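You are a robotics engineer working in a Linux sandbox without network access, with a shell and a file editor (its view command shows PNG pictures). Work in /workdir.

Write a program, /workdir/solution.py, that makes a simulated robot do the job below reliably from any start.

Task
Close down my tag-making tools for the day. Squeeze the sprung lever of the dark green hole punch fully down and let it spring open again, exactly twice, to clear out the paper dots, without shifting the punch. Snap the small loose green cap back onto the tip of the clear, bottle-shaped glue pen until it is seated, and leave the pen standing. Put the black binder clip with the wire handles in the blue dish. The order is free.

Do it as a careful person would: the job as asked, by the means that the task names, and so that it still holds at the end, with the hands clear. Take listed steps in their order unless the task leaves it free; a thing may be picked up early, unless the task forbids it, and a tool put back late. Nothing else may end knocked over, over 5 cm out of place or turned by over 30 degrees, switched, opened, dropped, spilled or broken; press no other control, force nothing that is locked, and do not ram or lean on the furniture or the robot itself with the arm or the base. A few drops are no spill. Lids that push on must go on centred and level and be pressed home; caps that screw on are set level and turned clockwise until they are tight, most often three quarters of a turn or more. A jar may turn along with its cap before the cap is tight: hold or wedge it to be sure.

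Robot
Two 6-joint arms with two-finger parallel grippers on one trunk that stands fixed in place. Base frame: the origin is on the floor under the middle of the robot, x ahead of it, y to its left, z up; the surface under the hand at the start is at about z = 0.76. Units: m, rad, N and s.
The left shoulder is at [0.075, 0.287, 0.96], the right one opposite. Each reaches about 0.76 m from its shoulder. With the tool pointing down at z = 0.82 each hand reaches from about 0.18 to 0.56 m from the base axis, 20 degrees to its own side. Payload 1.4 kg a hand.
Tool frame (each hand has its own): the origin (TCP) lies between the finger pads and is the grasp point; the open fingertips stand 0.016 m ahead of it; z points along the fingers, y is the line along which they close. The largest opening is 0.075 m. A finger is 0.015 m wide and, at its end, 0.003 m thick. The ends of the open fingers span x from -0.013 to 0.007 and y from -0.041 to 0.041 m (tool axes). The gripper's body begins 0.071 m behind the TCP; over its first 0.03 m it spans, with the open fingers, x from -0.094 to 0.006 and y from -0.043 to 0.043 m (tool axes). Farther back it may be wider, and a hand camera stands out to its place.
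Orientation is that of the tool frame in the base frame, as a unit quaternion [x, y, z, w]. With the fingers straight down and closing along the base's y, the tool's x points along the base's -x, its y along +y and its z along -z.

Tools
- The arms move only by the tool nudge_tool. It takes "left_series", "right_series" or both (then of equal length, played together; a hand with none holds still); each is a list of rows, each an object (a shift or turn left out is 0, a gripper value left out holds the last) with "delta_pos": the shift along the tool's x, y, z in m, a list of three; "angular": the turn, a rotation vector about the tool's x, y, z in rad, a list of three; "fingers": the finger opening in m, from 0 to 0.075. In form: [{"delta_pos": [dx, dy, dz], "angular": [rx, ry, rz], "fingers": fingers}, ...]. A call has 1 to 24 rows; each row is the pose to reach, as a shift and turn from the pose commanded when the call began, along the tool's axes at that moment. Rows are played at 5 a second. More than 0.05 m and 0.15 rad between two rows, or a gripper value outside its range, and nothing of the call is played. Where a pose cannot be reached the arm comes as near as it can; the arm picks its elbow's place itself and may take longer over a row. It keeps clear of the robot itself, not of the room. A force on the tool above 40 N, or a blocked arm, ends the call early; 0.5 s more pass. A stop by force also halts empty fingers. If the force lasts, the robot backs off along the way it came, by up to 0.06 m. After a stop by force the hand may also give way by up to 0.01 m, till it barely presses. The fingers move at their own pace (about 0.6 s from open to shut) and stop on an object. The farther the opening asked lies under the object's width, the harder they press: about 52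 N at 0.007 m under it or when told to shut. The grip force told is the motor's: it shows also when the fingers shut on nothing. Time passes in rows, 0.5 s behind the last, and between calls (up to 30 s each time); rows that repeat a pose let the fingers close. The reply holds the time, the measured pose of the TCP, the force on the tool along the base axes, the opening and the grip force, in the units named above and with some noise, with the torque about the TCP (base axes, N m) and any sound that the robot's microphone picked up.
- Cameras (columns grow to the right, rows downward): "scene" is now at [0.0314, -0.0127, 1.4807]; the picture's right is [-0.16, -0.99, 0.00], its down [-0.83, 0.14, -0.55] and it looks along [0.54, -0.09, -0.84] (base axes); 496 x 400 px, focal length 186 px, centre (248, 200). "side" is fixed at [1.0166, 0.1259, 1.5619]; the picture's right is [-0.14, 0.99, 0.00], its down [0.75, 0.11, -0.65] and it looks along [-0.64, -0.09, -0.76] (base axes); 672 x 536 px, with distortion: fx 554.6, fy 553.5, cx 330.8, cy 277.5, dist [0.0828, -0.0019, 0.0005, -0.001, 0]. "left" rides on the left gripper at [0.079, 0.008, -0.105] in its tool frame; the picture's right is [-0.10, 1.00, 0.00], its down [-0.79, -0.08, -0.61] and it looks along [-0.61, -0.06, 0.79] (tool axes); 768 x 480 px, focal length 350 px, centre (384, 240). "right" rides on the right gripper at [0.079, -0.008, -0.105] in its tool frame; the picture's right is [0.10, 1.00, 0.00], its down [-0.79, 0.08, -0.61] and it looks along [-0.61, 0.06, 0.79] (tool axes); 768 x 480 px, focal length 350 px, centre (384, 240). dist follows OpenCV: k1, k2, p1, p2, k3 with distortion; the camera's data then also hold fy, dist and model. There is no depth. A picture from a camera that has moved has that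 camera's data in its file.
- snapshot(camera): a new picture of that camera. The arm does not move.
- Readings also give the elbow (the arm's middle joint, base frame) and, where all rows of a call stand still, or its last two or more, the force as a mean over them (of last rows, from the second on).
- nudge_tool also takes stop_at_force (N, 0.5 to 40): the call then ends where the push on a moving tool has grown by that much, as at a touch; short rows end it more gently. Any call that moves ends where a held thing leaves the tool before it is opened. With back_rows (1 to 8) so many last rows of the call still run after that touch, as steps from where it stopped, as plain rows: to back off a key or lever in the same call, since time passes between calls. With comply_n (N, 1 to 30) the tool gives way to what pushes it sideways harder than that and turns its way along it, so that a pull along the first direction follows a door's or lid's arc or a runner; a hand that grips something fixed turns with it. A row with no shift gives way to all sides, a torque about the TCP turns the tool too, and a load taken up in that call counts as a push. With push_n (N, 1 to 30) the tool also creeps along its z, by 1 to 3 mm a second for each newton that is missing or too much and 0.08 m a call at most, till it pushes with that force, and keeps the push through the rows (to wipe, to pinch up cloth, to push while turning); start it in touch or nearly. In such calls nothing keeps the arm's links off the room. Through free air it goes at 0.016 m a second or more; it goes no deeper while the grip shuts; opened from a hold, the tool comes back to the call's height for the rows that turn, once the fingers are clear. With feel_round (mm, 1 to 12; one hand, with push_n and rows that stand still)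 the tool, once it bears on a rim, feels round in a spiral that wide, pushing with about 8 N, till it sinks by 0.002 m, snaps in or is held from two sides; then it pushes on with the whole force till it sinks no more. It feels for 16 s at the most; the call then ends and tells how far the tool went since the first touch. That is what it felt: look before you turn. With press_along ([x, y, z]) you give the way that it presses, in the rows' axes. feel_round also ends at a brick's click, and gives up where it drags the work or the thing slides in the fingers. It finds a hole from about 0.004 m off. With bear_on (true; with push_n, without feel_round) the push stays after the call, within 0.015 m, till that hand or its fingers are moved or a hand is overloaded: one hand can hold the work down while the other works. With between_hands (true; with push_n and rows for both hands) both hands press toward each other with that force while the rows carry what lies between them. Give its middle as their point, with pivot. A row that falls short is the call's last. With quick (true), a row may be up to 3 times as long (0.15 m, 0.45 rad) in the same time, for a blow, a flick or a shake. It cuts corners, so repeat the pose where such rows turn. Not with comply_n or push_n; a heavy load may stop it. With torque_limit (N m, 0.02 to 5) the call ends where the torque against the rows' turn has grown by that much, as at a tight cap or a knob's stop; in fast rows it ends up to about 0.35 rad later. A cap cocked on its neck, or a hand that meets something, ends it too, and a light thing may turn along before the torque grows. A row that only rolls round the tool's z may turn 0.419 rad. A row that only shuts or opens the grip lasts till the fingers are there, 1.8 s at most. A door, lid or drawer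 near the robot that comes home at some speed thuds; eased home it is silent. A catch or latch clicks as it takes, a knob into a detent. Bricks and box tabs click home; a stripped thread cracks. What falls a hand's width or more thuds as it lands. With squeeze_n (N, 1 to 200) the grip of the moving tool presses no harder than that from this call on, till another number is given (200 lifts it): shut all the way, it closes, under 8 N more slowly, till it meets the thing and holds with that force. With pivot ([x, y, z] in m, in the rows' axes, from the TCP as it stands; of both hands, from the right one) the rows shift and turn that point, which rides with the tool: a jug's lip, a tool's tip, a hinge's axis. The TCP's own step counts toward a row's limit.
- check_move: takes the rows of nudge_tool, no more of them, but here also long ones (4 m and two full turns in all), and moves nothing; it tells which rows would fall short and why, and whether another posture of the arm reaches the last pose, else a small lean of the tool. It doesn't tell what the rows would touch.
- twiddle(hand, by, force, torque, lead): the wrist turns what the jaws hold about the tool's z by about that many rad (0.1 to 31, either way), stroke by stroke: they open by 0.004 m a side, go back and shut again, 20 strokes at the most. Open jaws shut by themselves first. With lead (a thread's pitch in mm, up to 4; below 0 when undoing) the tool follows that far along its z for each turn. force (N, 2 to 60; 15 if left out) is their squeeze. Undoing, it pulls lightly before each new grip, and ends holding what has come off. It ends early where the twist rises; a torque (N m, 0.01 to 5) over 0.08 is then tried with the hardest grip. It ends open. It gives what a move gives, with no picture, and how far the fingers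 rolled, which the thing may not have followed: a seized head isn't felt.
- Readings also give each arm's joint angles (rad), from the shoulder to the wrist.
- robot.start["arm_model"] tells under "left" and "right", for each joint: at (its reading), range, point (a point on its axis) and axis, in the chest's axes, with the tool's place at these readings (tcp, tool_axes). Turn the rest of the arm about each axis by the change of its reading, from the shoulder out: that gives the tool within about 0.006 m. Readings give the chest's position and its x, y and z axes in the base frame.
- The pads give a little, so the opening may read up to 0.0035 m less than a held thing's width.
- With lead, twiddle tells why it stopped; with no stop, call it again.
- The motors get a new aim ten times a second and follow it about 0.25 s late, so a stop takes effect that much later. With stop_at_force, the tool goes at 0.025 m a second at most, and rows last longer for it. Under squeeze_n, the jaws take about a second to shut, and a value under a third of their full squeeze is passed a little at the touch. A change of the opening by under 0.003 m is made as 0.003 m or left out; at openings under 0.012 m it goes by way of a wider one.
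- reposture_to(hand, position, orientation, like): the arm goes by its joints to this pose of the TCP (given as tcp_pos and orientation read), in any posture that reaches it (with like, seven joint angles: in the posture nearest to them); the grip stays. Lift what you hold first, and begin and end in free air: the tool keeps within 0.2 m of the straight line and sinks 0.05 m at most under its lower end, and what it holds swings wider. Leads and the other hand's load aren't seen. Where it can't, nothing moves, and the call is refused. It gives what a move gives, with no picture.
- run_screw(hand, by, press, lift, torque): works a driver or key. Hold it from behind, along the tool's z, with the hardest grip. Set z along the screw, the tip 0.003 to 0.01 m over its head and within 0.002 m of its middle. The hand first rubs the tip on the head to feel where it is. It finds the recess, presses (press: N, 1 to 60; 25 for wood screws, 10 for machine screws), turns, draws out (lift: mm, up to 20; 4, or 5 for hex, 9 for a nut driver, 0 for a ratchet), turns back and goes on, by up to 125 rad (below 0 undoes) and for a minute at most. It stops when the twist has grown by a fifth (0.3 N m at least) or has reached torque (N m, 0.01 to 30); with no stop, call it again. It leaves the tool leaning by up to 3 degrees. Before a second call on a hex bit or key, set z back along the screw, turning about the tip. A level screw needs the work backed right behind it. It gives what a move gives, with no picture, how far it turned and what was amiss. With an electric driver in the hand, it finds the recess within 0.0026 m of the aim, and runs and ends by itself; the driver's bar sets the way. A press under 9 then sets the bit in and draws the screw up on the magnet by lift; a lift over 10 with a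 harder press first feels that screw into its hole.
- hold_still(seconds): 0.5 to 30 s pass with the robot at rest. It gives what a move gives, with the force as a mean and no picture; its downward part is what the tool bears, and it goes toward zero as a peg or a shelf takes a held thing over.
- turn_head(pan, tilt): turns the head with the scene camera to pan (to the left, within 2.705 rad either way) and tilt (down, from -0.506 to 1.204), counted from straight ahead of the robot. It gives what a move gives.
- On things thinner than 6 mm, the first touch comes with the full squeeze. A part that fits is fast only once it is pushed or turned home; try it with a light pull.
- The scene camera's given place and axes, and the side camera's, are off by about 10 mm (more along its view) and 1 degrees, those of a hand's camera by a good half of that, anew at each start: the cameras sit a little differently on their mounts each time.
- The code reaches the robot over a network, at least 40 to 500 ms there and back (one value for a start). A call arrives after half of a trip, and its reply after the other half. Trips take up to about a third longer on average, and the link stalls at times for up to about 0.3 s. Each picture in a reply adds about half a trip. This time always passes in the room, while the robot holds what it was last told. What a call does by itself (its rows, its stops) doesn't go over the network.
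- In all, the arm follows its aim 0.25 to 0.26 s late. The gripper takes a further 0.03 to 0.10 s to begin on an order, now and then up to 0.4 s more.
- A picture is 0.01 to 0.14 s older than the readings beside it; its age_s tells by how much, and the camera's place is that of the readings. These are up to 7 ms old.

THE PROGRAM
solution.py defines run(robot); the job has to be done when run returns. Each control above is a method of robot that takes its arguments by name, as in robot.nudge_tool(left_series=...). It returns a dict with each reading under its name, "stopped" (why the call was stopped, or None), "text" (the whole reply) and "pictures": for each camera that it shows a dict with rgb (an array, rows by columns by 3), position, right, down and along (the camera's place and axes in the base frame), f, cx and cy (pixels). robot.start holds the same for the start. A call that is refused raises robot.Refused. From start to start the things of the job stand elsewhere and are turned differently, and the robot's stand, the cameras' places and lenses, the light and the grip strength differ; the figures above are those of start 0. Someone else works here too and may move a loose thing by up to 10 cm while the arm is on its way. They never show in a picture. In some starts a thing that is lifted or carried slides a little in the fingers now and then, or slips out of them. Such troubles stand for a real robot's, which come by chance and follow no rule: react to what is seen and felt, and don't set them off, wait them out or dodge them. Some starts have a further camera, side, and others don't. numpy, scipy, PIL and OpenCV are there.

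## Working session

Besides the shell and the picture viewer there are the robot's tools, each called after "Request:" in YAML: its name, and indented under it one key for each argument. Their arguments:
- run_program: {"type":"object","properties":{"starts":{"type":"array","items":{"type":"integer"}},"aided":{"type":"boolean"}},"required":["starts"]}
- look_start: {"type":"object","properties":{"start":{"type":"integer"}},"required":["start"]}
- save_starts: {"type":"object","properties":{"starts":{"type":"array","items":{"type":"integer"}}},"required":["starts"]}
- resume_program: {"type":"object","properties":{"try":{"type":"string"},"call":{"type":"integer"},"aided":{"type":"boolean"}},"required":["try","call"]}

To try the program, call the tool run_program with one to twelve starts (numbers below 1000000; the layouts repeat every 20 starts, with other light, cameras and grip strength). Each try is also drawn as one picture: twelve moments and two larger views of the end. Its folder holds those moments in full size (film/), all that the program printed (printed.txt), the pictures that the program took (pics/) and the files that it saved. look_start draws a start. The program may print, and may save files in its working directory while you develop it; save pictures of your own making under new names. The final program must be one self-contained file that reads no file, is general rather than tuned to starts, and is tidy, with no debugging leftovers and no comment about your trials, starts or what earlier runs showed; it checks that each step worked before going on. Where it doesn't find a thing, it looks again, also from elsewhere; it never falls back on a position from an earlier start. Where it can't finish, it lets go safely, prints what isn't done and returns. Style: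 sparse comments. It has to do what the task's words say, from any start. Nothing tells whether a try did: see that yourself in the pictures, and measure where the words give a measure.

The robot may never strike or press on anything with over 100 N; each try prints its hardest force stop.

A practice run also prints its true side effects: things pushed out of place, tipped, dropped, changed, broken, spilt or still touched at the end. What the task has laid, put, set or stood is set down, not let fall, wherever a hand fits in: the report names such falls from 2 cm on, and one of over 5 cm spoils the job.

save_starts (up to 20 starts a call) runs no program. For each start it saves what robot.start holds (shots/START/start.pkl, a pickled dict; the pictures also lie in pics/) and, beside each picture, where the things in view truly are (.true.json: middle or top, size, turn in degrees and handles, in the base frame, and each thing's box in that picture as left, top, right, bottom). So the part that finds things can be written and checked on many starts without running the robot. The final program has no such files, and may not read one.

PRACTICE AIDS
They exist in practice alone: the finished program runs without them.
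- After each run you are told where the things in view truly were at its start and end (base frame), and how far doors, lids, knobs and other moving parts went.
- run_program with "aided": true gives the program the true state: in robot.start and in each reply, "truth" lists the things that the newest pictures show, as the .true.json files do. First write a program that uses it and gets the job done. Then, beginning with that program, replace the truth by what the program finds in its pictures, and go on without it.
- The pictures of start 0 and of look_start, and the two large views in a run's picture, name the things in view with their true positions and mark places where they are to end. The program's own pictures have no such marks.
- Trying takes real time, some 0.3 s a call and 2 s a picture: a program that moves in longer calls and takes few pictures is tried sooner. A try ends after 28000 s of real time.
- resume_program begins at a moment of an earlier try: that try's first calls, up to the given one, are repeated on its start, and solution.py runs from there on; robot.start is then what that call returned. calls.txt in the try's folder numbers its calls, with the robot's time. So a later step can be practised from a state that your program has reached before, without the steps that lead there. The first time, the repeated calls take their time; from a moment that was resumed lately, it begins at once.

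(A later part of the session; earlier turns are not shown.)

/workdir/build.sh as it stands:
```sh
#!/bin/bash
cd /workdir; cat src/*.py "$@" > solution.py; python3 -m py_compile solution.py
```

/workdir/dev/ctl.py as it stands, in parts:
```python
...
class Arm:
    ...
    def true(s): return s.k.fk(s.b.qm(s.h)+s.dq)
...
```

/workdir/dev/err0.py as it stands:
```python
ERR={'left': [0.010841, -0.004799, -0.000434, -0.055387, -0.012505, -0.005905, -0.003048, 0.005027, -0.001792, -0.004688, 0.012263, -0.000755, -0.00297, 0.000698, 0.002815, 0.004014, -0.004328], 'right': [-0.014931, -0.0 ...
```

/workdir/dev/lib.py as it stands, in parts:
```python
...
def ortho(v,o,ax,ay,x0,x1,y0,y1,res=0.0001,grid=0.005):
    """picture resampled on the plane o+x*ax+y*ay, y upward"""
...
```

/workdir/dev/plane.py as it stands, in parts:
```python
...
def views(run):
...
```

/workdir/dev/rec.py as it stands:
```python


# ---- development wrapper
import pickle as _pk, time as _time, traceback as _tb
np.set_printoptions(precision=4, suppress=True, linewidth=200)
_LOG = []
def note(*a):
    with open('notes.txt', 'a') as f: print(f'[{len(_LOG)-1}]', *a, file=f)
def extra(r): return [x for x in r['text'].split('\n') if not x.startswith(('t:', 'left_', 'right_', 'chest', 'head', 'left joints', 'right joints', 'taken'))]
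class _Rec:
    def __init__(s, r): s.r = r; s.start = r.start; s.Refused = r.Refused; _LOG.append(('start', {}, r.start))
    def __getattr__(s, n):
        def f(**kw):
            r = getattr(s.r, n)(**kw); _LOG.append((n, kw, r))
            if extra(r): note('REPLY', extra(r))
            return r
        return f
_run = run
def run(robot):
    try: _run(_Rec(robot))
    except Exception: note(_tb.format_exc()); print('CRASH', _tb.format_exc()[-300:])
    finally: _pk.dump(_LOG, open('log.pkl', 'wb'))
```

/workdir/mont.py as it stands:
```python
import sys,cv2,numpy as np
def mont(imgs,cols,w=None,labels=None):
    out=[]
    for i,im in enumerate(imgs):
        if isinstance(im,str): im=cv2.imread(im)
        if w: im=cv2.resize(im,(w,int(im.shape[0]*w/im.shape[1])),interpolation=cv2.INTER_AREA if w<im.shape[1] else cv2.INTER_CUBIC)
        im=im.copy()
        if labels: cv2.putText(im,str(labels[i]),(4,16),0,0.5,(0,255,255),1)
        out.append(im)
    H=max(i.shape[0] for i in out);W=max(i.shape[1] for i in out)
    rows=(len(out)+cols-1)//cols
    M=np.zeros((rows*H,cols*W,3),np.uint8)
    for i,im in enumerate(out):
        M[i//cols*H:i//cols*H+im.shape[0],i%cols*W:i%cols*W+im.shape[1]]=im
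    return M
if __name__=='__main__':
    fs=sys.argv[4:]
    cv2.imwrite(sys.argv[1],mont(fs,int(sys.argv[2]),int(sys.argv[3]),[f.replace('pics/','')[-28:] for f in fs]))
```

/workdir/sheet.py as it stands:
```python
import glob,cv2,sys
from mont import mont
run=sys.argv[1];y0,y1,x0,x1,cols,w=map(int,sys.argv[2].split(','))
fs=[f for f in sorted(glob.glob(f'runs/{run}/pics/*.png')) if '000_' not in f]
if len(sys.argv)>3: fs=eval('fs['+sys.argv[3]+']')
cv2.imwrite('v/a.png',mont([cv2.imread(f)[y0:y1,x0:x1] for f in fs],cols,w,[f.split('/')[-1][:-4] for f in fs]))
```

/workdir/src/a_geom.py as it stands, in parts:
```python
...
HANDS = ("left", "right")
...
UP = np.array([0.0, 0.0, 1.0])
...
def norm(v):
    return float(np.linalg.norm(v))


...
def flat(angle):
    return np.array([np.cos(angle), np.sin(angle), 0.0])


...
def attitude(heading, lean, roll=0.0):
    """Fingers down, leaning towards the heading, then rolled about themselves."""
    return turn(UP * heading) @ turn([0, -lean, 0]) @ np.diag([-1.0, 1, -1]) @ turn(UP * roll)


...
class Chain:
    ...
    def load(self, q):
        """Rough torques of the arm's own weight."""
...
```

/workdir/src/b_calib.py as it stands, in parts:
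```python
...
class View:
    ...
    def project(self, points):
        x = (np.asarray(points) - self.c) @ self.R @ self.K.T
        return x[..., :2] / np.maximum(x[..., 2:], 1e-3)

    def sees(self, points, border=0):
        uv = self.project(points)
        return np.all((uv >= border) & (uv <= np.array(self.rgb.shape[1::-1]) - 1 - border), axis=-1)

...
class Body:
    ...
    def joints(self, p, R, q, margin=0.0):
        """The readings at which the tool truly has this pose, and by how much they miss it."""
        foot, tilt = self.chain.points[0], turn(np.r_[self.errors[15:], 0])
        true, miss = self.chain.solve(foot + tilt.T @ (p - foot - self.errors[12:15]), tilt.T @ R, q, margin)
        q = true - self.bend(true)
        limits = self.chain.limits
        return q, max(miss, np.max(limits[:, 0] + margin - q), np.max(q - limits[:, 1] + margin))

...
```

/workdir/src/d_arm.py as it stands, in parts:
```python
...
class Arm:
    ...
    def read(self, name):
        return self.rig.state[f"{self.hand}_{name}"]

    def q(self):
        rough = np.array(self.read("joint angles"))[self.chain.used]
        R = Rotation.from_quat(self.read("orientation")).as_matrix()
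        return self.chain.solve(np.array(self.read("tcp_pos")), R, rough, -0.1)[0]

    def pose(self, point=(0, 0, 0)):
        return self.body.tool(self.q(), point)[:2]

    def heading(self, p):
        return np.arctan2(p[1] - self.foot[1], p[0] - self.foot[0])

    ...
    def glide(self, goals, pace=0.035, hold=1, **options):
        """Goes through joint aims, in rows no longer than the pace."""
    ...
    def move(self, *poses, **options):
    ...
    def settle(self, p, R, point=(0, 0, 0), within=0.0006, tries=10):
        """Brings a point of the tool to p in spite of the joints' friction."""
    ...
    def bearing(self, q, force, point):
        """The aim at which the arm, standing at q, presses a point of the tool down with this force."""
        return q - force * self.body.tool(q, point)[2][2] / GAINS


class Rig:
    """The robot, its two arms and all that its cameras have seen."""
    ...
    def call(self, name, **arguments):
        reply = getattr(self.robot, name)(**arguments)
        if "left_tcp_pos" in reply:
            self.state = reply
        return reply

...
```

View /workdir/v/a.png

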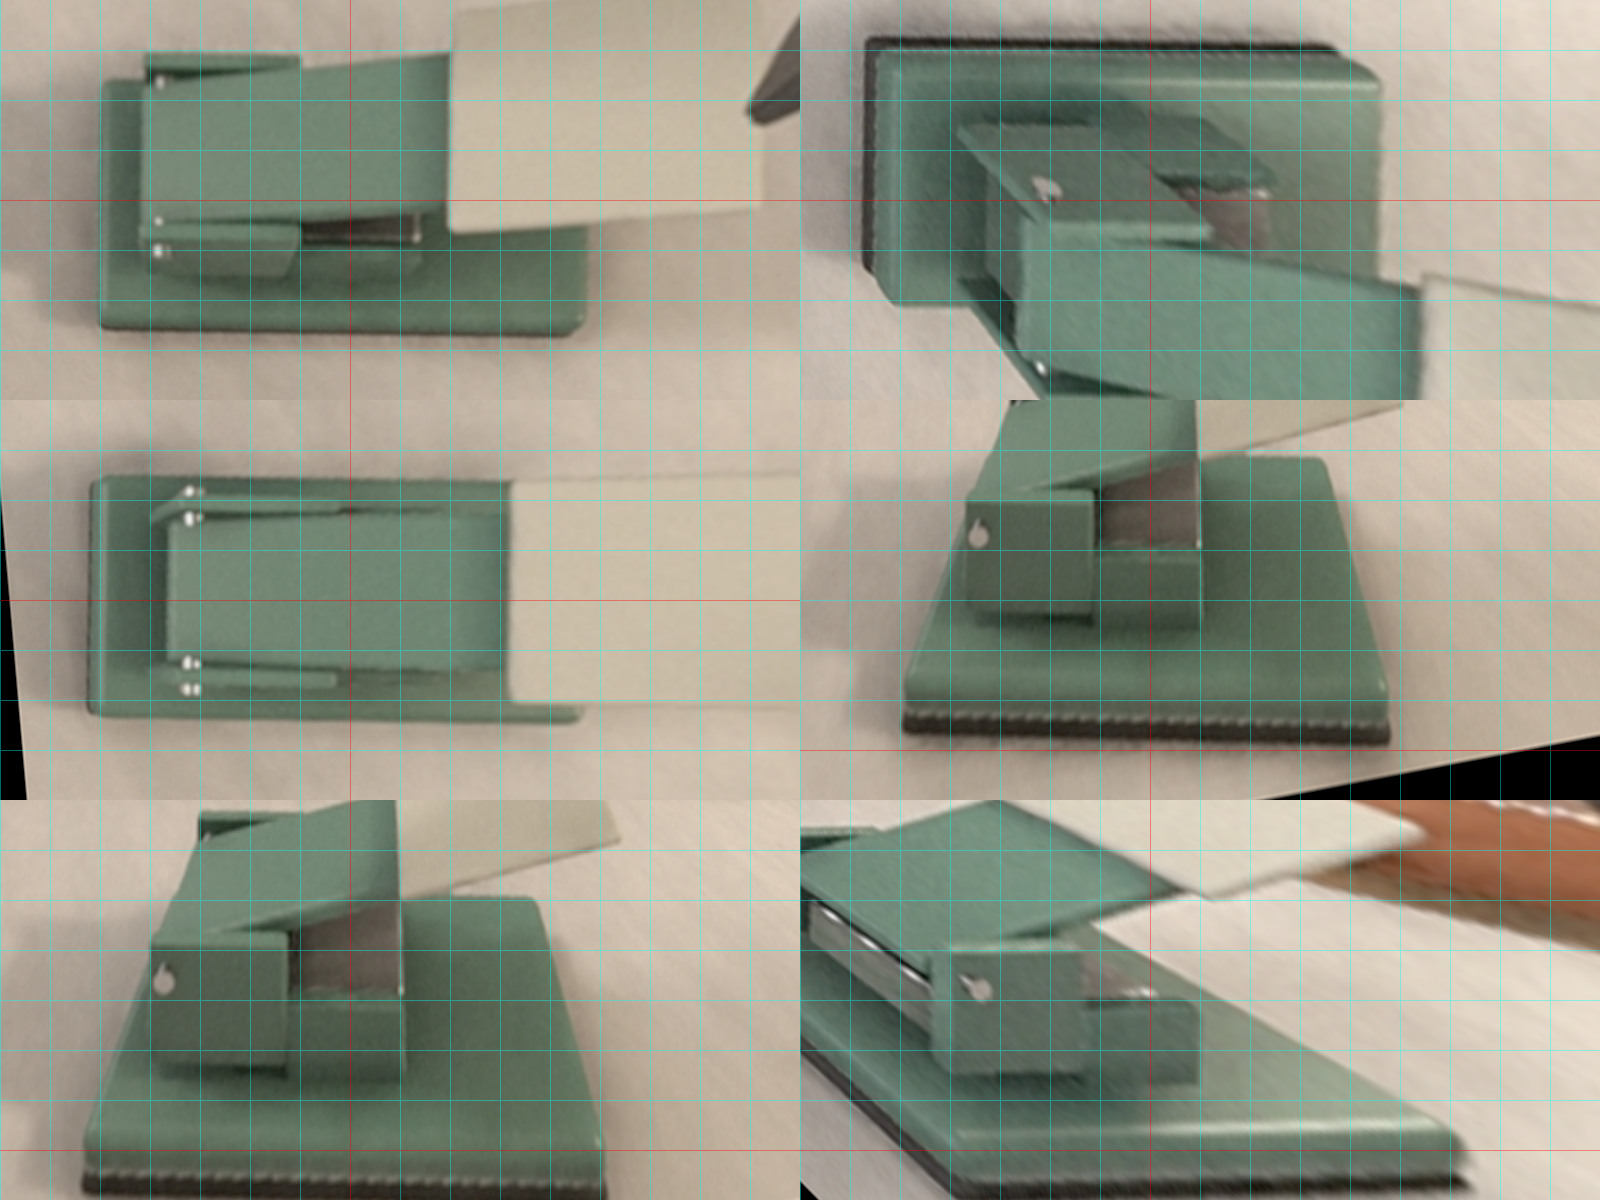

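```bash
cd /workdir/dev; export OMP_NUM_THREADS=1 OPENBLAS_NUM_THREADS=1; cat > t7.py <<'E'
from lib import *
S=pickle.load(open('runs/003_start0/S2.pkl','rb'))
ims=[];lab=[]
for c,half,lim,n in((np.array([0.437,0.083,0.768]),0.045,0.30,18),(np.array([0.726,0.166,0.78]),0.09,0.5,6)):
  vs=sorted([(norm(v.c-c),i,v) for i,v in enumerate(S.views) if v.sees(c,40) and norm(v.c-c)<lim and v.project(c)[1]<260])[:n]
  for d,i,v in vs:
        u,w=v.project(c).astype(int);h=int(350*half/((c-v.c)@v.R[:,2]))
        im=cv2.copyMakeBorder(v.rgb[...,::-1],300,300,300,300,cv2.BORDER_CONSTANT)[w+300-h:w+300+h,u+300-h:u+300+h]
        ims.append(im[::-1,::-1]);lab.append(f'{i} {v.hand} {norm(v.c-c):.2f} L{v.links}')
print(len(ims))
cv2.imwrite('v/a.png',mont(ims[:24],6,280,lab))
E
python3 t7.py
```

```text
14
```

View /workdir/v/a.png

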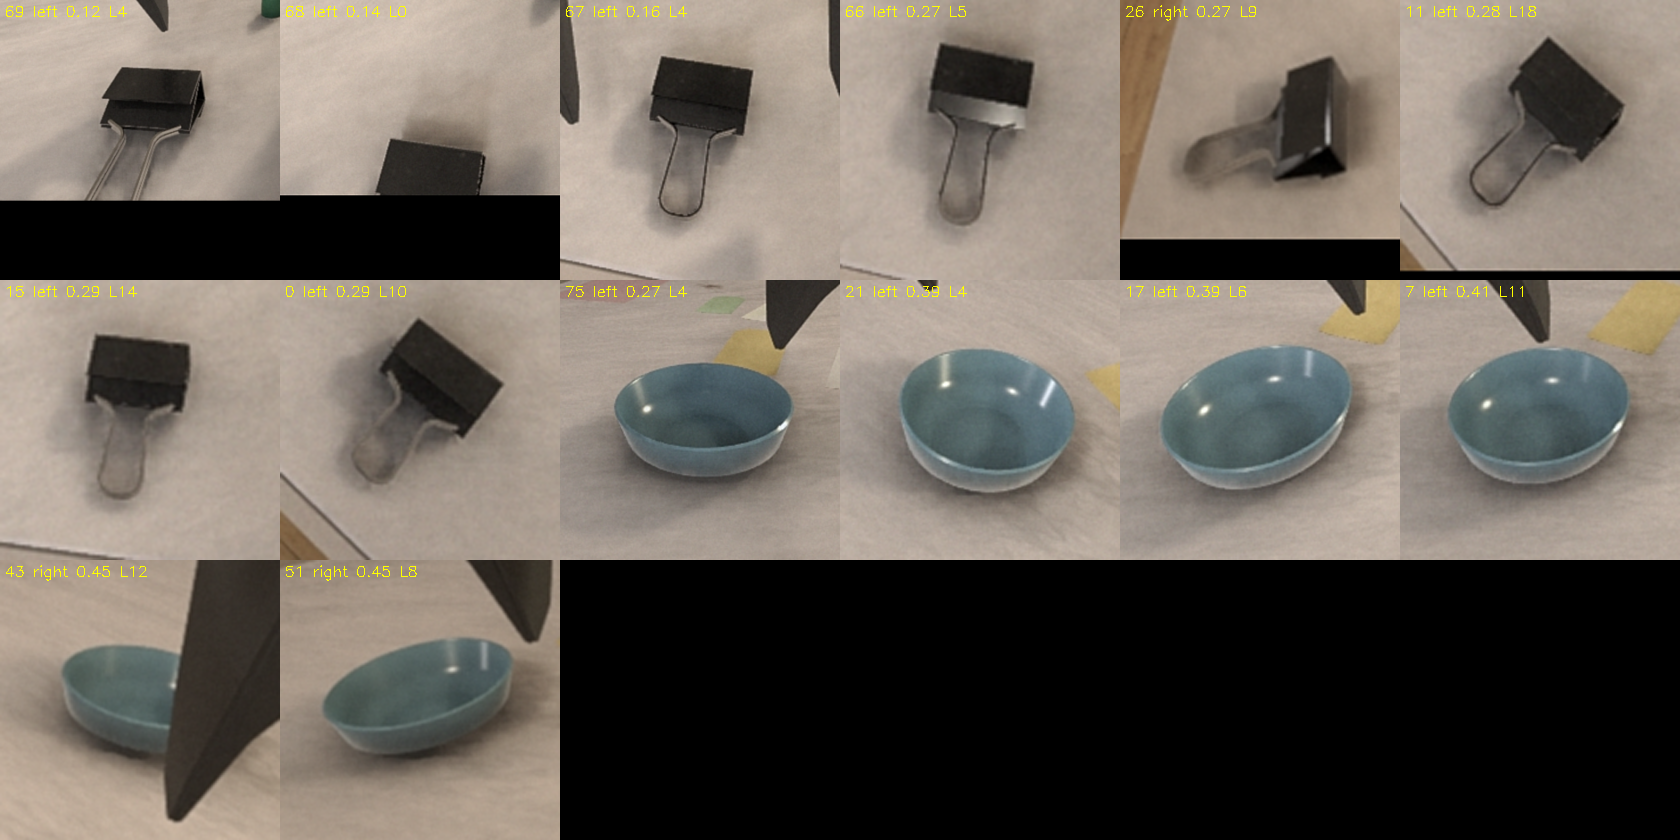

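```bash
cd /workdir/dev; export OMP_NUM_THREADS=1 OPENBLAS_NUM_THREADS=1; cat > t8.py <<'E'
from lib import *
S=pickle.load(open('runs/003_start0/S2.pkl','rb'))
o=np.array([0.437,0.083,0.76]);a=flat(3*np.pi/4);b=flat(5*np.pi/4)
ims=[]
for i in(69,67,26):
  for z in(0.001,0.017):
    ims.append(ortho(S.views[i],o+UP*z,a,b,-0.04,0.04,-0.025,0.025,0.00015,0.005))
ims.append(ortho(S.views[26],o+b*0.016,a,UP,-0.04,0.04,-0.015,0.035,0.00015,0.005))
ims.append(ortho(S.views[69],o+b*0.016,a,UP,-0.04,0.04,-0.015,0.035,0.00015,0.005))
ims.append(ortho(S.views[11],o+b*0.016,a,UP,-0.04,0.04,-0.015,0.035,0.00015,0.005))
cv2.imwrite('v/a.png',mont(ims,3))
o=np.array([0.726,0.166,0.76])
ims=[ortho(S.views[i],o+UP*z,flat(0),flat(np.pi/2),-0.08,0.08,-0.08,0.08,0.0004,0.01) for z in(0.033,0.005) for i in(75,21,17,51)]
cv2.imwrite('v/b.png',mont(ims,4))
E
python3 t8.py
```

```text
(no output)
```

View /workdir/v/a.png

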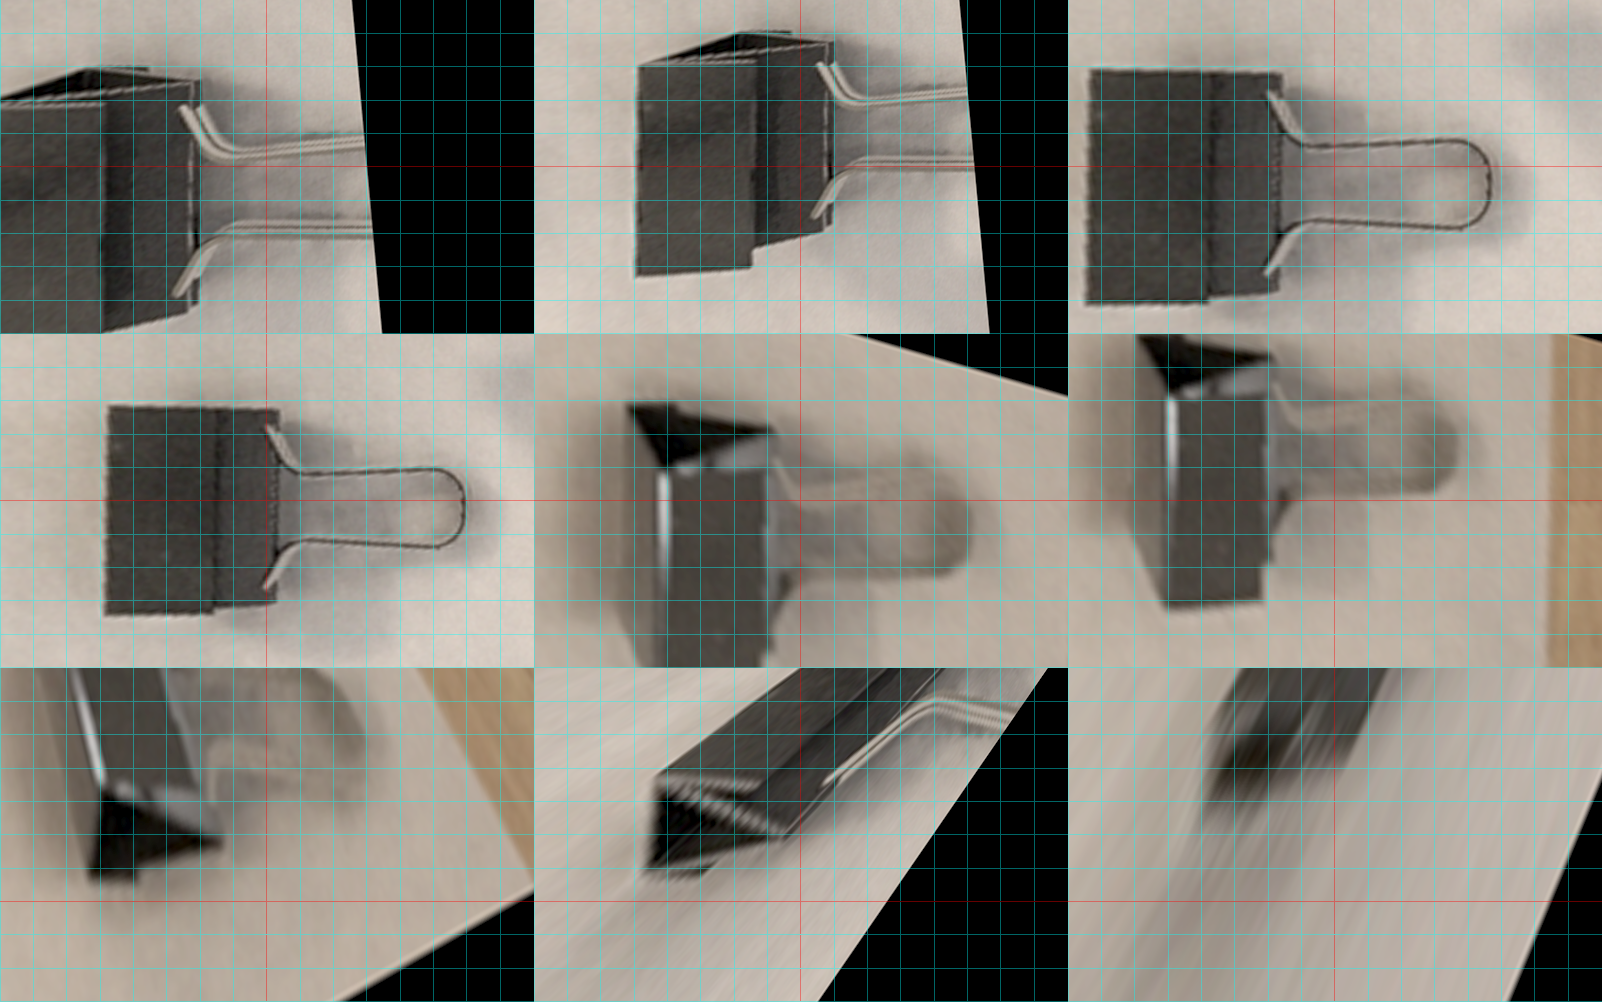

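View /workdir/v/b.png

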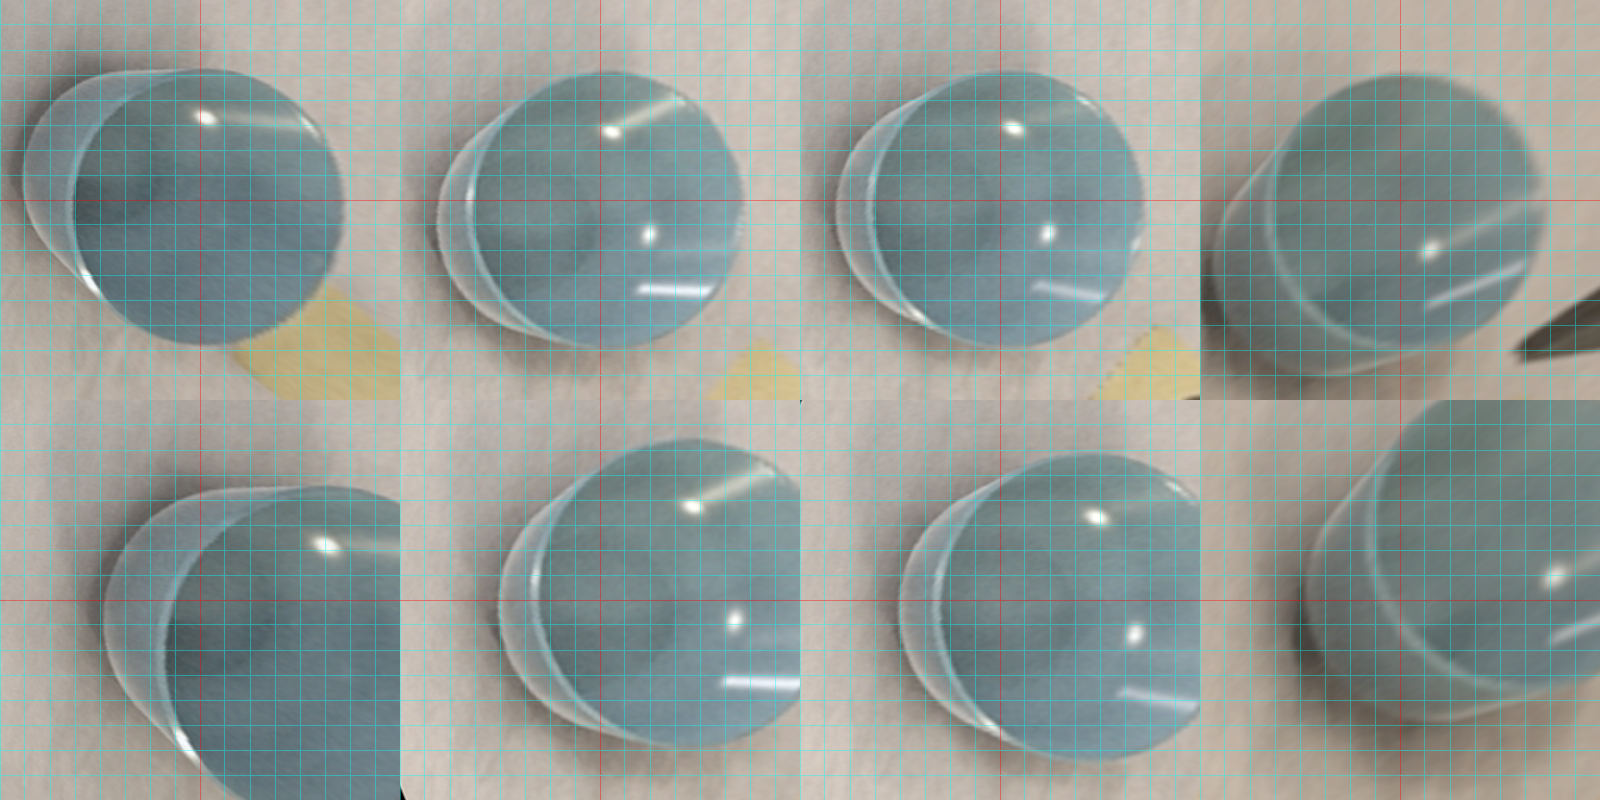

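```bash
cd /workdir; cat > dev/truth.py <<'E'
import json,glob,numpy as np
NAMES={'pen':'glue pen','cap':'cap of the glue pen','clip':'binder clip','dish':'blue sorting dish','punch':'one-hole punch','lever':'punch lever'}
def truth(s):
    T={}
    for f in glob.glob(f'/workdir/shots/{s}/pics/*.true.json'):
        for t in json.load(open(f))['things']: T[t['name']]=t
    return T
E
cd dev; python3 - <<'E'
from truth import *
for s in range(20):
    T=truth(s);o=[]
    for k in('clip','dish','cap','pen','punch'):
        t=T.get(NAMES[k])
        if not t: o.append(k+' ?');continue
        c=np.array(t['centre'][:2]);dl=np.hypot(*(c-[0.06,0.3]));dr=np.hypot(*(c-[0.06,-0.3]))
        x=f"{k} {c[0]:.2f},{c[1]:+.2f} L{dl:.2f} R{dr:.2f}"
        if k=='clip':
            h=np.degrees(np.arctan2(c[1]-0.3,c[0]-0.06));hr=np.degrees(np.arctan2(c[1]+0.3,c[0]-0.06));x+=f" rollL{(t['yaw']-h)%180-90:+.0f} R{(t['yaw']-hr)%180-90:+.0f} t{t['tilt']}"
        o.append(x)
    print(s,' | '.join(o))
print(sorted({n for s in range(20) for n in truth(s)}))
E
```

```text
0 clip 0.43,+0.09 L0.43 R0.54 rollL-16 R+89 t0 | dish 0.72,+0.17 L0.67 R0.81 | cap 0.48,-0.01 L0.53 R0.51 | pen 0.38,-0.06 L0.48 R0.40 | punch 0.32,-0.18 L0.55 R0.29
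1 clip 0.48,+0.20 L0.43 R0.65 rollL+50 R-13 t0 | dish 0.55,+0.12 L0.52 R0.64 | cap 0.48,+0.06 L0.49 R0.55 | pen 0.48,-0.06 L0.56 R0.48 | punch 0.32,-0.11 L0.49 R0.32
2 clip 0.50,+0.14 L0.47 R0.62 rollL-52 R+63 t0 | dish 0.61,+0.09 L0.59 R0.68 | cap 0.45,+0.02 L0.48 R0.50 | pen 0.39,+0.06 L0.41 R0.48 | punch 0.29,-0.14 L0.50 R0.27
3 clip 0.35,+0.07 L0.37 R0.47 rollL+56 R-34 t0 | dish 0.54,+0.25 L0.48 R0.73 | cap 0.41,-0.01 L0.47 R0.45 | pen 0.44,-0.06 L0.52 R0.45 | punch 0.25,-0.18 L0.52 R0.23
4 clip 0.59,+0.03 L0.60 R0.62 rollL-44 R+77 t0 | dish 0.64,+0.35 L0.58 R0.88 | cap 0.48,+0.06 L0.49 R0.55 | pen 0.41,-0.07 L0.51 R0.42 | punch 0.32,-0.11 L0.49 R0.32
5 clip 0.47,+0.09 L0.46 R0.56 rollL-40 R+68 t0 | dish 0.64,+0.23 L0.58 R0.79 | cap 0.45,+0.02 L0.48 R0.50 | pen 0.31,-0.04 L0.43 R0.36 | punch 0.29,-0.14 L0.50 R0.27
6 clip 0.36,+0.12 L0.35 R0.51 rollL+61 R-26 t0 | dish 0.65,+0.22 L0.60 R0.78 | cap 0.41,-0.01 L0.47 R0.45 | pen 0.34,+0.01 L0.40 R0.42 | punch 0.25,-0.18 L0.52 R0.23
7 clip 0.54,+0.12 L0.51 R0.64 rollL+59 R-3 t0 | dish 0.66,+0.20 L0.61 R0.78 | cap 0.45,+0.02 L0.48 R0.50 | pen 0.46,-0.04 L0.52 R0.48 | punch 0.29,-0.14 L0.50 R0.27
8 clip 0.48,+0.16 L0.45 R0.62 rollL+25 R-41 t0 | dish 0.63,+0.20 L0.58 R0.76 | cap 0.48,-0.01 L0.53 R0.51 | pen 0.55,-0.04 L0.59 R0.55 | punch ?
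9 clip 0.59,+0.06 L0.58 R0.64 rollL-26 R-84 t0 | dish 0.64,+0.20 L0.59 R0.77 | cap 0.48,-0.01 L0.53 R0.51 | pen 0.35,+0.01 L0.41 R0.43 | punch 0.32,-0.18 L0.55 R0.29
10 clip 0.57,+0.06 L0.57 R0.62 rollL-14 R-74 t0 | dish 0.59,+0.18 L0.55 R0.72 | cap 0.48,-0.01 L0.53 R0.51 | pen 0.53,+0.03 L0.54 R0.57 | punch 0.32,-0.18 L0.55 R0.29
11 clip 0.45,+0.07 L0.46 R0.54 rollL-13 R-87 t0 | dish 0.53,+0.13 L0.50 R0.64 | cap 0.48,-0.01 L0.53 R0.51 | pen 0.48,-0.08 L0.57 R0.48 | punch 0.32,-0.18 L0.55 R0.29
12 clip 0.55,+0.04 L0.55 R0.60 rollL-16 R-79 t0 | dish 0.54,+0.20 L0.49 R0.69 | cap 0.41,-0.01 L0.47 R0.45 | pen 0.35,-0.17 L0.55 R0.32 | punch 0.25,-0.18 L0.52 R0.23
13 clip 0.50,+0.15 L0.47 R0.63 rollL+18 R-46 t0 | dish 0.64,+0.13 L0.61 R0.72 | cap 0.45,-0.05 L0.52 R0.46 | pen 0.39,-0.19 L0.59 R0.34 | punch 0.29,-0.22 L0.56 R0.24
14 clip 0.41,+0.11 L0.40 R0.54 rollL+37 R-41 t0 | dish 0.57,+0.21 L0.51 R0.72 | cap 0.48,+0.06 L0.49 R0.55 | pen 0.56,+0.01 L0.57 R0.59 | punch 0.32,-0.11 L0.49 R0.32
15 clip 0.45,+0.15 L0.42 R0.59 rollL-12 R-82 t0 | dish 0.62,+0.20 L0.57 R0.75 | cap 0.55,+0.08 L0.54 R0.62 | pen 0.42,-0.02 L0.48 R0.45 | punch 0.56,-0.15 L0.67 R0.52
16 clip 0.57,+0.05 L0.57 R0.62 rollL-15 R-75 t0 | dish 0.49,+0.16 L0.45 R0.63 | cap 0.45,+0.02 L0.48 R0.50 | pen 0.32,-0.02 L0.41 R0.38 | punch 0.29,-0.14 L0.50 R0.27
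17 clip 0.64,+0.19 L0.59 R0.76 rollL+5 R-45 t0 | dish 0.55,+0.28 L0.49 R0.76 | cap 0.45,+0.09 L0.44 R0.55 | pen 0.36,+0.07 L0.38 R0.48 | punch 0.29,-0.07 L0.44 R0.32
18 clip 0.39,+0.16 L0.36 R0.57 rollL+80 R+2 t0 | dish 0.67,+0.38 L0.61 R0.91 | cap 0.45,+0.09 L0.44 R0.55 | pen 0.46,+0.02 L0.48 R0.51 | punch 0.29,-0.07 L0.44 R0.32
19 clip 0.53,+0.08 L0.51 R0.60 rollL+9 R-55 t0 | dish 0.61,+0.16 L0.57 R0.72 | cap 0.48,-0.01 L0.53 R0.51 | pen 0.46,-0.14 L0.60 R0.43 | punch 0.32,-0.18 L0.55 R0.29
['aged tan card', 'art brush', 'binder clip', 'blue side tab of the game carton', 'blue sorting dish', 'brown kraft card', 'cap of the glue pen', 'cream hang card with a checked header', 'cut-out tea card', 'cut-out ticket card', 'glue pen', 'narrow dust flap of the white box', 'one-hole punch', 'open white scrap box', 'pale yellow card', 'piece of inked corrugated board', 'plain white card', 'punch lever', 'rose-gold stapler', 'staple magazine', 'stapler arm', 'strip of peeled liner', 'strip of tape backing', 'strip of white gauze', 'thin torn strip', 'windmill postage stamp']
```

```bash
cd /workdir; cat dev/exp3.py | head -60; python3 mont.py v/a.png 4 480 shots/{1,4,8,13,15,18}/pics/000_{left,right}.png
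```

```text
def run(robot):
    b=Bot(robot)
    park={'left':[0.25,0.48,0.99],'right':[0.25,-0.48,0.99]}
    try:
        b.go('right',park['right'],aim(0,0.1))
        h='left';k=b.kin[h]
        p=np.array([0.53,0.09,0.90]);R=aim(b.heading(h,p),0.5)
        b.go(h,p,R,hold=2,fingers=0.0);b.show(h)
        q0=k.ik(p,R,b.q(h))[0]
        for a in [0.03,0.035,0.04,0.042,0.044,0.04,0.03,0.02,0.01,0.005,0,-0.002,-0.004,-0.03,-0.02,-0.01,0.0,0.01,0.02,0.0]:
            q=q0+a*np.array([1,1,1,1,1,1]);b.goq(h,q);note(a,((b.q(h)-q0)*1000).round(1),((b.qm(h)-q)*1000).round(1),b.last[h+'_force'])
        b.call('hold_still',seconds=5);note(((b.q(h)-q0)*1000).round(1))
        b.go(h,[0.53,0.09,0.80],R,hold=1);b.show(h)
        for z in np.arange(0.785,0.70,-0.005):
            b.go(h,[0.53,0.09,z],R,hold=2);b.show(h,f'{z:.3f}')
            qc=k.ik(*b.cmd[h],b.q(h))[0];note('     dq',((qc-b.qm(h))*1000).round(1),b.last[h+'_torque'])
            if b.last['stopped']: note(b.last['text']);break
        b.go(h,[0.53,0.09,0.82],R,hold=1);b.show(h)
        r=b.go(h,[0.53,0.09,0.75],R,stop_at_force=8);b.show(h);note(r['text'])
        r=b.go(h,b.cmd[h][0]+[0,0,0.03]);b.show(h)
    finally:
        b.save()
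```

View /workdir/v/a.png

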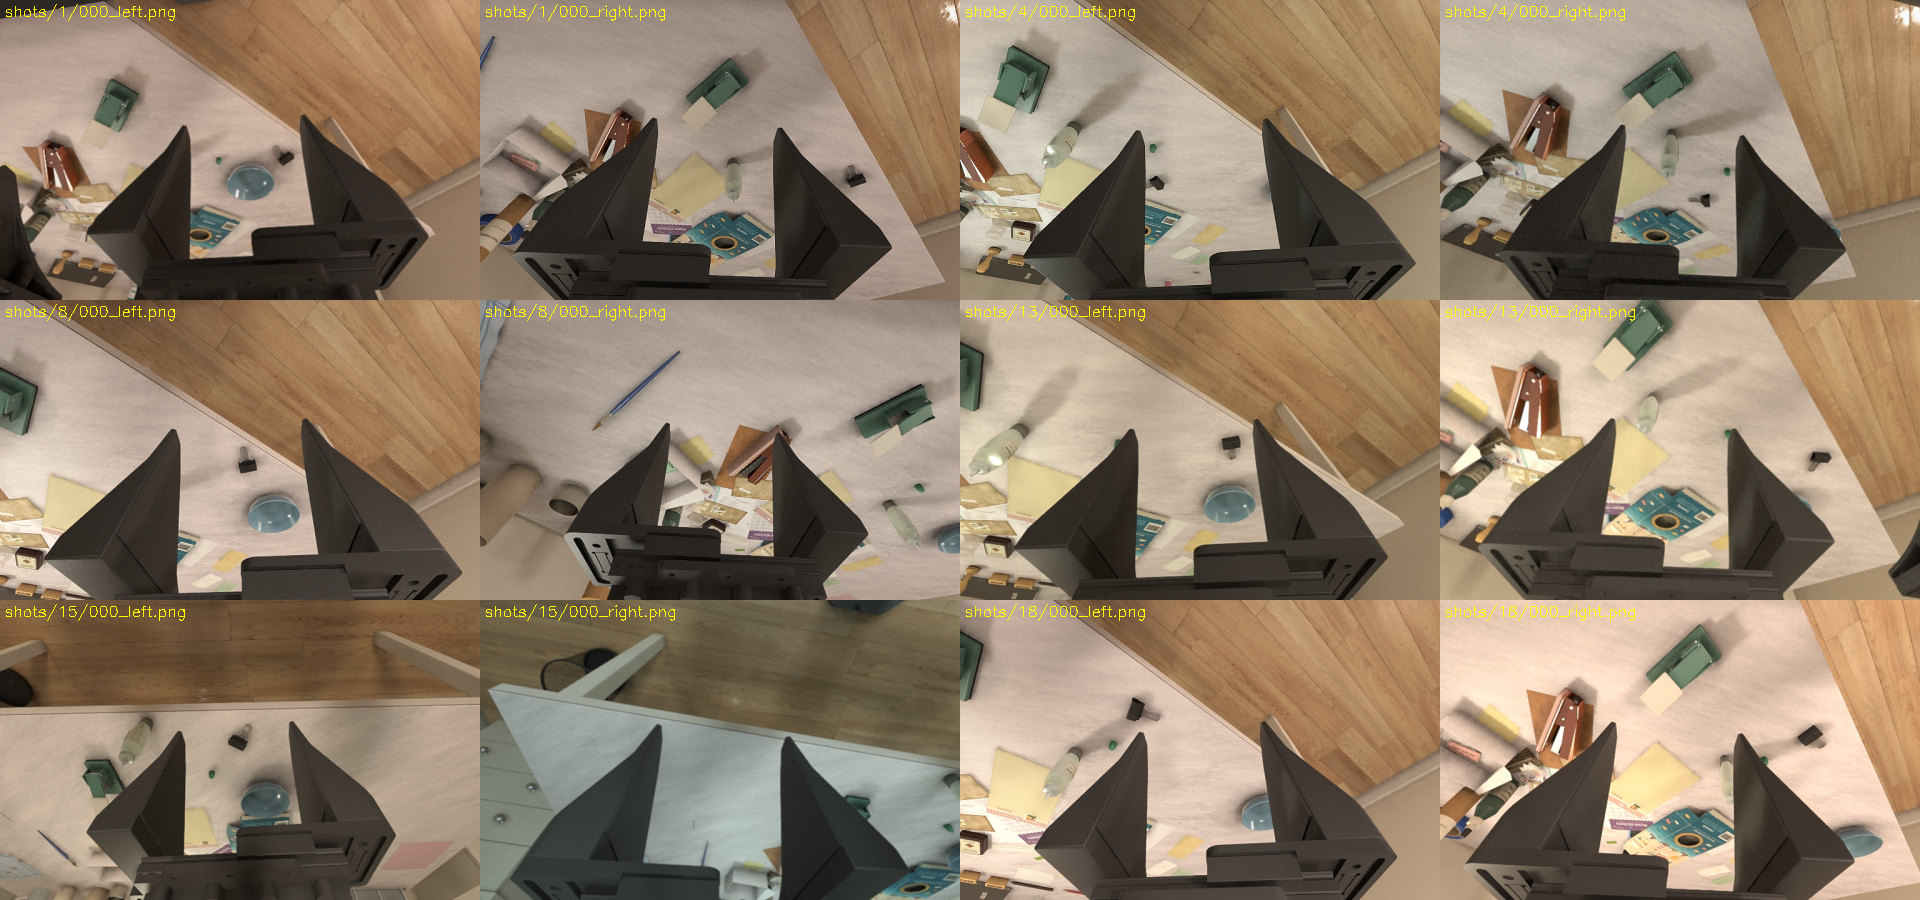

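```bash
cd /workdir; cat > dev/exp6.py <<'E'

def run(robot):
    rig=Rig(robot)
    for h in HANDS: rig.survey.bodies[h].errors=np.array(ERR[h])
    O,A=rig.arms['left'],rig.arms['right']
    def snap(x):
        r=rig.call('snapshot',camera=x.hand)
        T={t['name']:t for t in r.get('truth',[])}
        return T.get('punch lever',{}).get('now'),T.get('one-hole punch',{}).get('centre'),T.get('one-hole punch',{}).get('yaw')
    def watch(a,c,az,el,dist):
        R=attitude(az,np.pi/2-el-0.4);d=flat(az)*np.cos(el)-UP*np.sin(el)
        a.move((c-d*dist-R@[0.079,0,-0.105],R))
    o=np.array([0.3225,-0.185,0.76]);a=flat(-np.pi/4)
    pivot=o-0.036*a+UP*0.034
    def on(th,u=0.040):
        x,z=u+0.036,0.025
        return pivot+a*(x*np.cos(th)+z*np.sin(th))+UP*(z*np.cos(th)-x*np.sin(th))
    watch(O,o+UP*0.03,-1.6,0.6,0.36)
    R=attitude(A.heading(on(0)),0.3);tip=np.array([0.003,0,0.0158])
    A.move((on(0)+UP*0.12-R@tip,R),fingers=0.0)
    A.move((on(0)+UP*0.01-R@tip,R));note(A.settle(on(0)+UP*0.005,R,tip)*1000);note(snap(O),snap(A))
    def press(th,F):
        q0=A.body.joints(on(th)-R@tip,R,A.q())[0]
        A.glide([A.bearing(q0,F,tip)])
        p=A.pose(tip)[0]-pivot
        note(round(np.degrees(th)),F,'ang',np.degrees(np.arctan2(0.025,0.076)-np.arctan2(p[2],p@a)).round(1),(np.array([p@a,p@flat(np.pi/4),p[2]])*1000).round(1),A.read('force'),snap(O))
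    for th,F in((0,2),(5,3),(10,4),(15,5),(20,6),(22,8),(22,11),(22,14),(22,17),(22,20),(22,24),(22,28),(22,20),(22,12),(15,6),(8,3),(0,0),(-8,0)):
        press(np.radians(th),F)
        if F==28: snap(A)
E
./build.sh dev/err0.py dev/exp6.py dev/rec.py; head -c 300 dev/err0.py
```

```text
ERR={'left': [0.010841, -0.004799, -0.000434, -0.055387, -0.012505, -0.005905, -0.003048, 0.005027, -0.001792, -0.004688, 0.012263, -0.000755, -0.00297, 0.000698, 0.002815, 0.004014, -0.004328], 'right': [-0.014931, -0.004728, -0.006521, 0.014057, 0.004003, -0.001167, -0.002289, 0.001654, 0.004917, 
```

Request:
run_program:
  starts: [0]
  aided: true

```text
start 0: the program ran to its end; ended at 41 s after 46 calls; force stops 0; side effects: none; picture: runs/008_start0/film.png
truly, at the start (base frame, m): punch lever middle [0.333, -0.191, 0.81], turned to -0.0 degrees (shut 0.0, open 22.0); glue pen middle [0.382, -0.062, 0.817], turned -58.0 degrees; binder clip middle [0.433, 0.09, 0.768], turned 45.0 degrees; blue sorting dish middle [0.722, 0.173, 0.776], turned -109.0 degrees; one-hole punch middle [0.322, -0.18, 0.78], turned -135.0 degrees; cap of the glue pen middle [0.481, -0.014, 0.769], turned -135.0 degrees; stapler arm middle [0.461, -0.359, 0.774], turned to -0.0 degrees (shut 0.0, open 7.0); staple magazine middle [0.444, -0.373, 0.774], turned to -0.0 degrees (shut 0.0, open 4.0); rose-gold stapler middle [0.437, -0.382, 0.774], turned -32.0 degrees; cream hang card with a checked header middle [0.582, -0.235, 0.762], turned -130.0 degrees; brown kraft card middle [0.475, -0.388, 0.76], turned -101.0 degrees; plain white card middle [0.608, -0.244, 0.76], turned -142.0 degrees; aged tan card middle [0.547, -0.356, 0.761], turned -180.0 degrees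; strip of tape backing middle [0.555, -0.381, 0.762], its own corners [[0.557, -0.366, 0.763], [0.546, -0.392, 0.762], [0.552, -0.396, 0.762], [0.564, -0.368, 0.763]], 100% lying open; blue side tab of the game carton middle [0.662, -0.139, 0.772], turned to -0.0 degrees (shut -5.0, open 150.0); windmill postage stamp middle [0.658, -0.266, 0.762], turned -131.0 degrees
truly, at the end (base frame, m): punch lever middle [0.333, -0.191, 0.81], turned to -0.0 degrees (shut 0.0, open 22.0); glue pen middle [0.382, -0.062, 0.817], turned -58.0 degrees; binder clip middle [0.433, 0.09, 0.768], turned 45.0 degrees; blue sorting dish middle [0.722, 0.173, 0.776], turned -109.0 degrees; one-hole punch middle [0.322, -0.18, 0.78], turned -135.0 degrees; stapler arm middle [0.461, -0.359, 0.774], turned to -0.0 degrees (shut 0.0, open 7.0); staple magazine middle [0.444, -0.373, 0.774], turned to -0.0 degrees (shut 0.0, open 4.0); rose-gold stapler middle [0.437, -0.382, 0.774], turned -32.0 degrees; cap of the glue pen middle [0.481, -0.014, 0.769], turned -135.0 degrees; brown kraft card middle [0.475, -0.388, 0.76], turned -101.0 degrees; cream hang card with a checked header middle [0.582, -0.235, 0.762], turned -130.0 degrees; aged tan card middle [0.547, -0.356, 0.761], turned -180.0 degrees; plain white card middle [0.608, -0.244, 0.76], turned -142.0 degrees; strip of tape backing middle [0.555, -0.381, 0.762], its own corners [[0.557, -0.366, 0.763], [0.546, -0.392, 0.762], [0.552, -0.396, 0.762], [0.564, -0.368, 0.763]], 100% lying open; thin torn strip middle [0.596, -0.383, 0.76], its own corners [[0.601, -0.36, 0.76], [0.582, -0.402, 0.76], [0.585, -0.404, 0.76], [0.601, -0.384, 0.76]], 100% lying open; pale yellow card middle [0.456, -0.495, 0.76], turned -141.0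 degrees
truly, parts that move: punch lever turns from 0 (shut) to 22 (open) degrees: -0 at the start, -0 to 22 on the way, -0 at the end; stapler arm turns from 0 (shut) to 7 (open) degrees: -0 at the start, -0 to -0 on the way, -0 at the end; staple magazine turns from 0 (shut) to 4 (open) degrees: -0 at the start, -0 to -0 on the way, -0 at the end; blue side tab of the game carton turns from -5 (shut) to 150 (open) degrees: -0 at the start, -0 to -0 on the way, -0 at the end; barcode flap of the game carton turns from -5 (shut) to 150 (open) degrees: -0 at the start, -0 to -0 on the way, -0 at the end
```

```bash
cd /workdir; cat runs/008_start0/notes.txt; python3 sheet.py 008_start0 80,280,260,500,7,260
```

```text
[7] [ 0.2979 -0.1478 -0.0764]
[9] (-0.0, [0.322, -0.18, 0.78], -135.0) (-0.0, [0.322, -0.18, 0.78], -135.0)
[11] 0 2 ang -1.4 [75.7 -0.2 26.9] [1.7, 0.7, 3.7] (0.7, [0.322, -0.18, 0.78], -135.0)
[13] 5 3 ang 1.4 [76.9 -0.4 23.2] [-1.3, 0.0, 7.0] (3.1, [0.322, -0.18, 0.78], -135.0)
[15] 10 4 ang 5.2 [78.5 -0.7 18.1] [-2.9, -0.3, 9.1] (6.8, [0.322, -0.18, 0.78], -135.0)
[17] 15 5 ang 8.3 [79.2 -0.8 13.8] [-1.2, 0.4, 13.5] (9.8, [0.322, -0.18, 0.78], -135.0)
[19] 20 6 ang 11.7 [79.5 -0.6  9.1] [-5.1, -0.2, 16.1] (12.9, [0.322, -0.18, 0.78], -135.0)
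[21] 22 8 ang 13.7 [79.9 -0.6  6.3] [-2.6, -0.4, 19.0] (14.9, [0.322, -0.18, 0.78], -135.0)
[23] 22 11 ang 14.9 [79.9 -0.8  4.6] [-2.4, -0.6, 20.5] (16.2, [0.322, -0.18, 0.78], -135.0)
[25] 22 14 ang 16.6 [80.  -1.   2.3] [-2.3, 0.4, 21.9] (17.7, [0.322, -0.18, 0.78], -135.0)
[27] 22 17 ang 18.0 [80.  -1.   0.4] [-2.5, 0.3, 23.0] (18.9, [0.322, -0.18, 0.78], -135.0)
[29] 22 20 ang 19.3 [79.3 -0.7 -1.5] [-3.2, -0.6, 25.2] (20.2, [0.322, -0.18, 0.78], -135.0)
[31] 22 24 ang 22.2 [78.4 -4.  -5.5] [-1.4, 0.3, 26.0] (20.9, [0.322, -0.18, 0.78], -135.0)
[33] 22 28 ang 24.3 [77.6 -4.9 -8.3] [-1.6, 0.3, 28.0] (22.0, [0.322, -0.18, 0.78], -135.0)
[36] 22 20 ang 20.3 [80.1 -1.1 -2.9] [-2.5, -1.0, 24.1] (21.3, [0.322, -0.18, 0.78], -135.0)
[38] 22 12 ang 16.9 [80.  -0.3  1.8] [-3.2, -1.0, 20.3] (18.2, [0.322, -0.18, 0.78], -135.0)
[40] 15 6 ang 9.9 [79.3  0.2 11.6] [-3.2, -1.7, 12.6] (11.3, [0.322, -0.18, 0.78], -135.0)
[42] 8 3 ang 5.1 [78.2  0.5 18.2] [-2.0, -0.9, 7.6] (6.8, [0.322, -0.18, 0.78], -135.0)
[44] 0 0 ang -0.7 [75.9  0.9 26. ] [0.0, -0.9, 2.0] (1.3, [0.322, -0.18, 0.78], -135.0)
[46] -8 0 ang -5.0 [70.1 -3.1 30.1] [-0.6, -0.5, -4.1] (-0.0, [0.322, -0.18, 0.78], -135.0)
```

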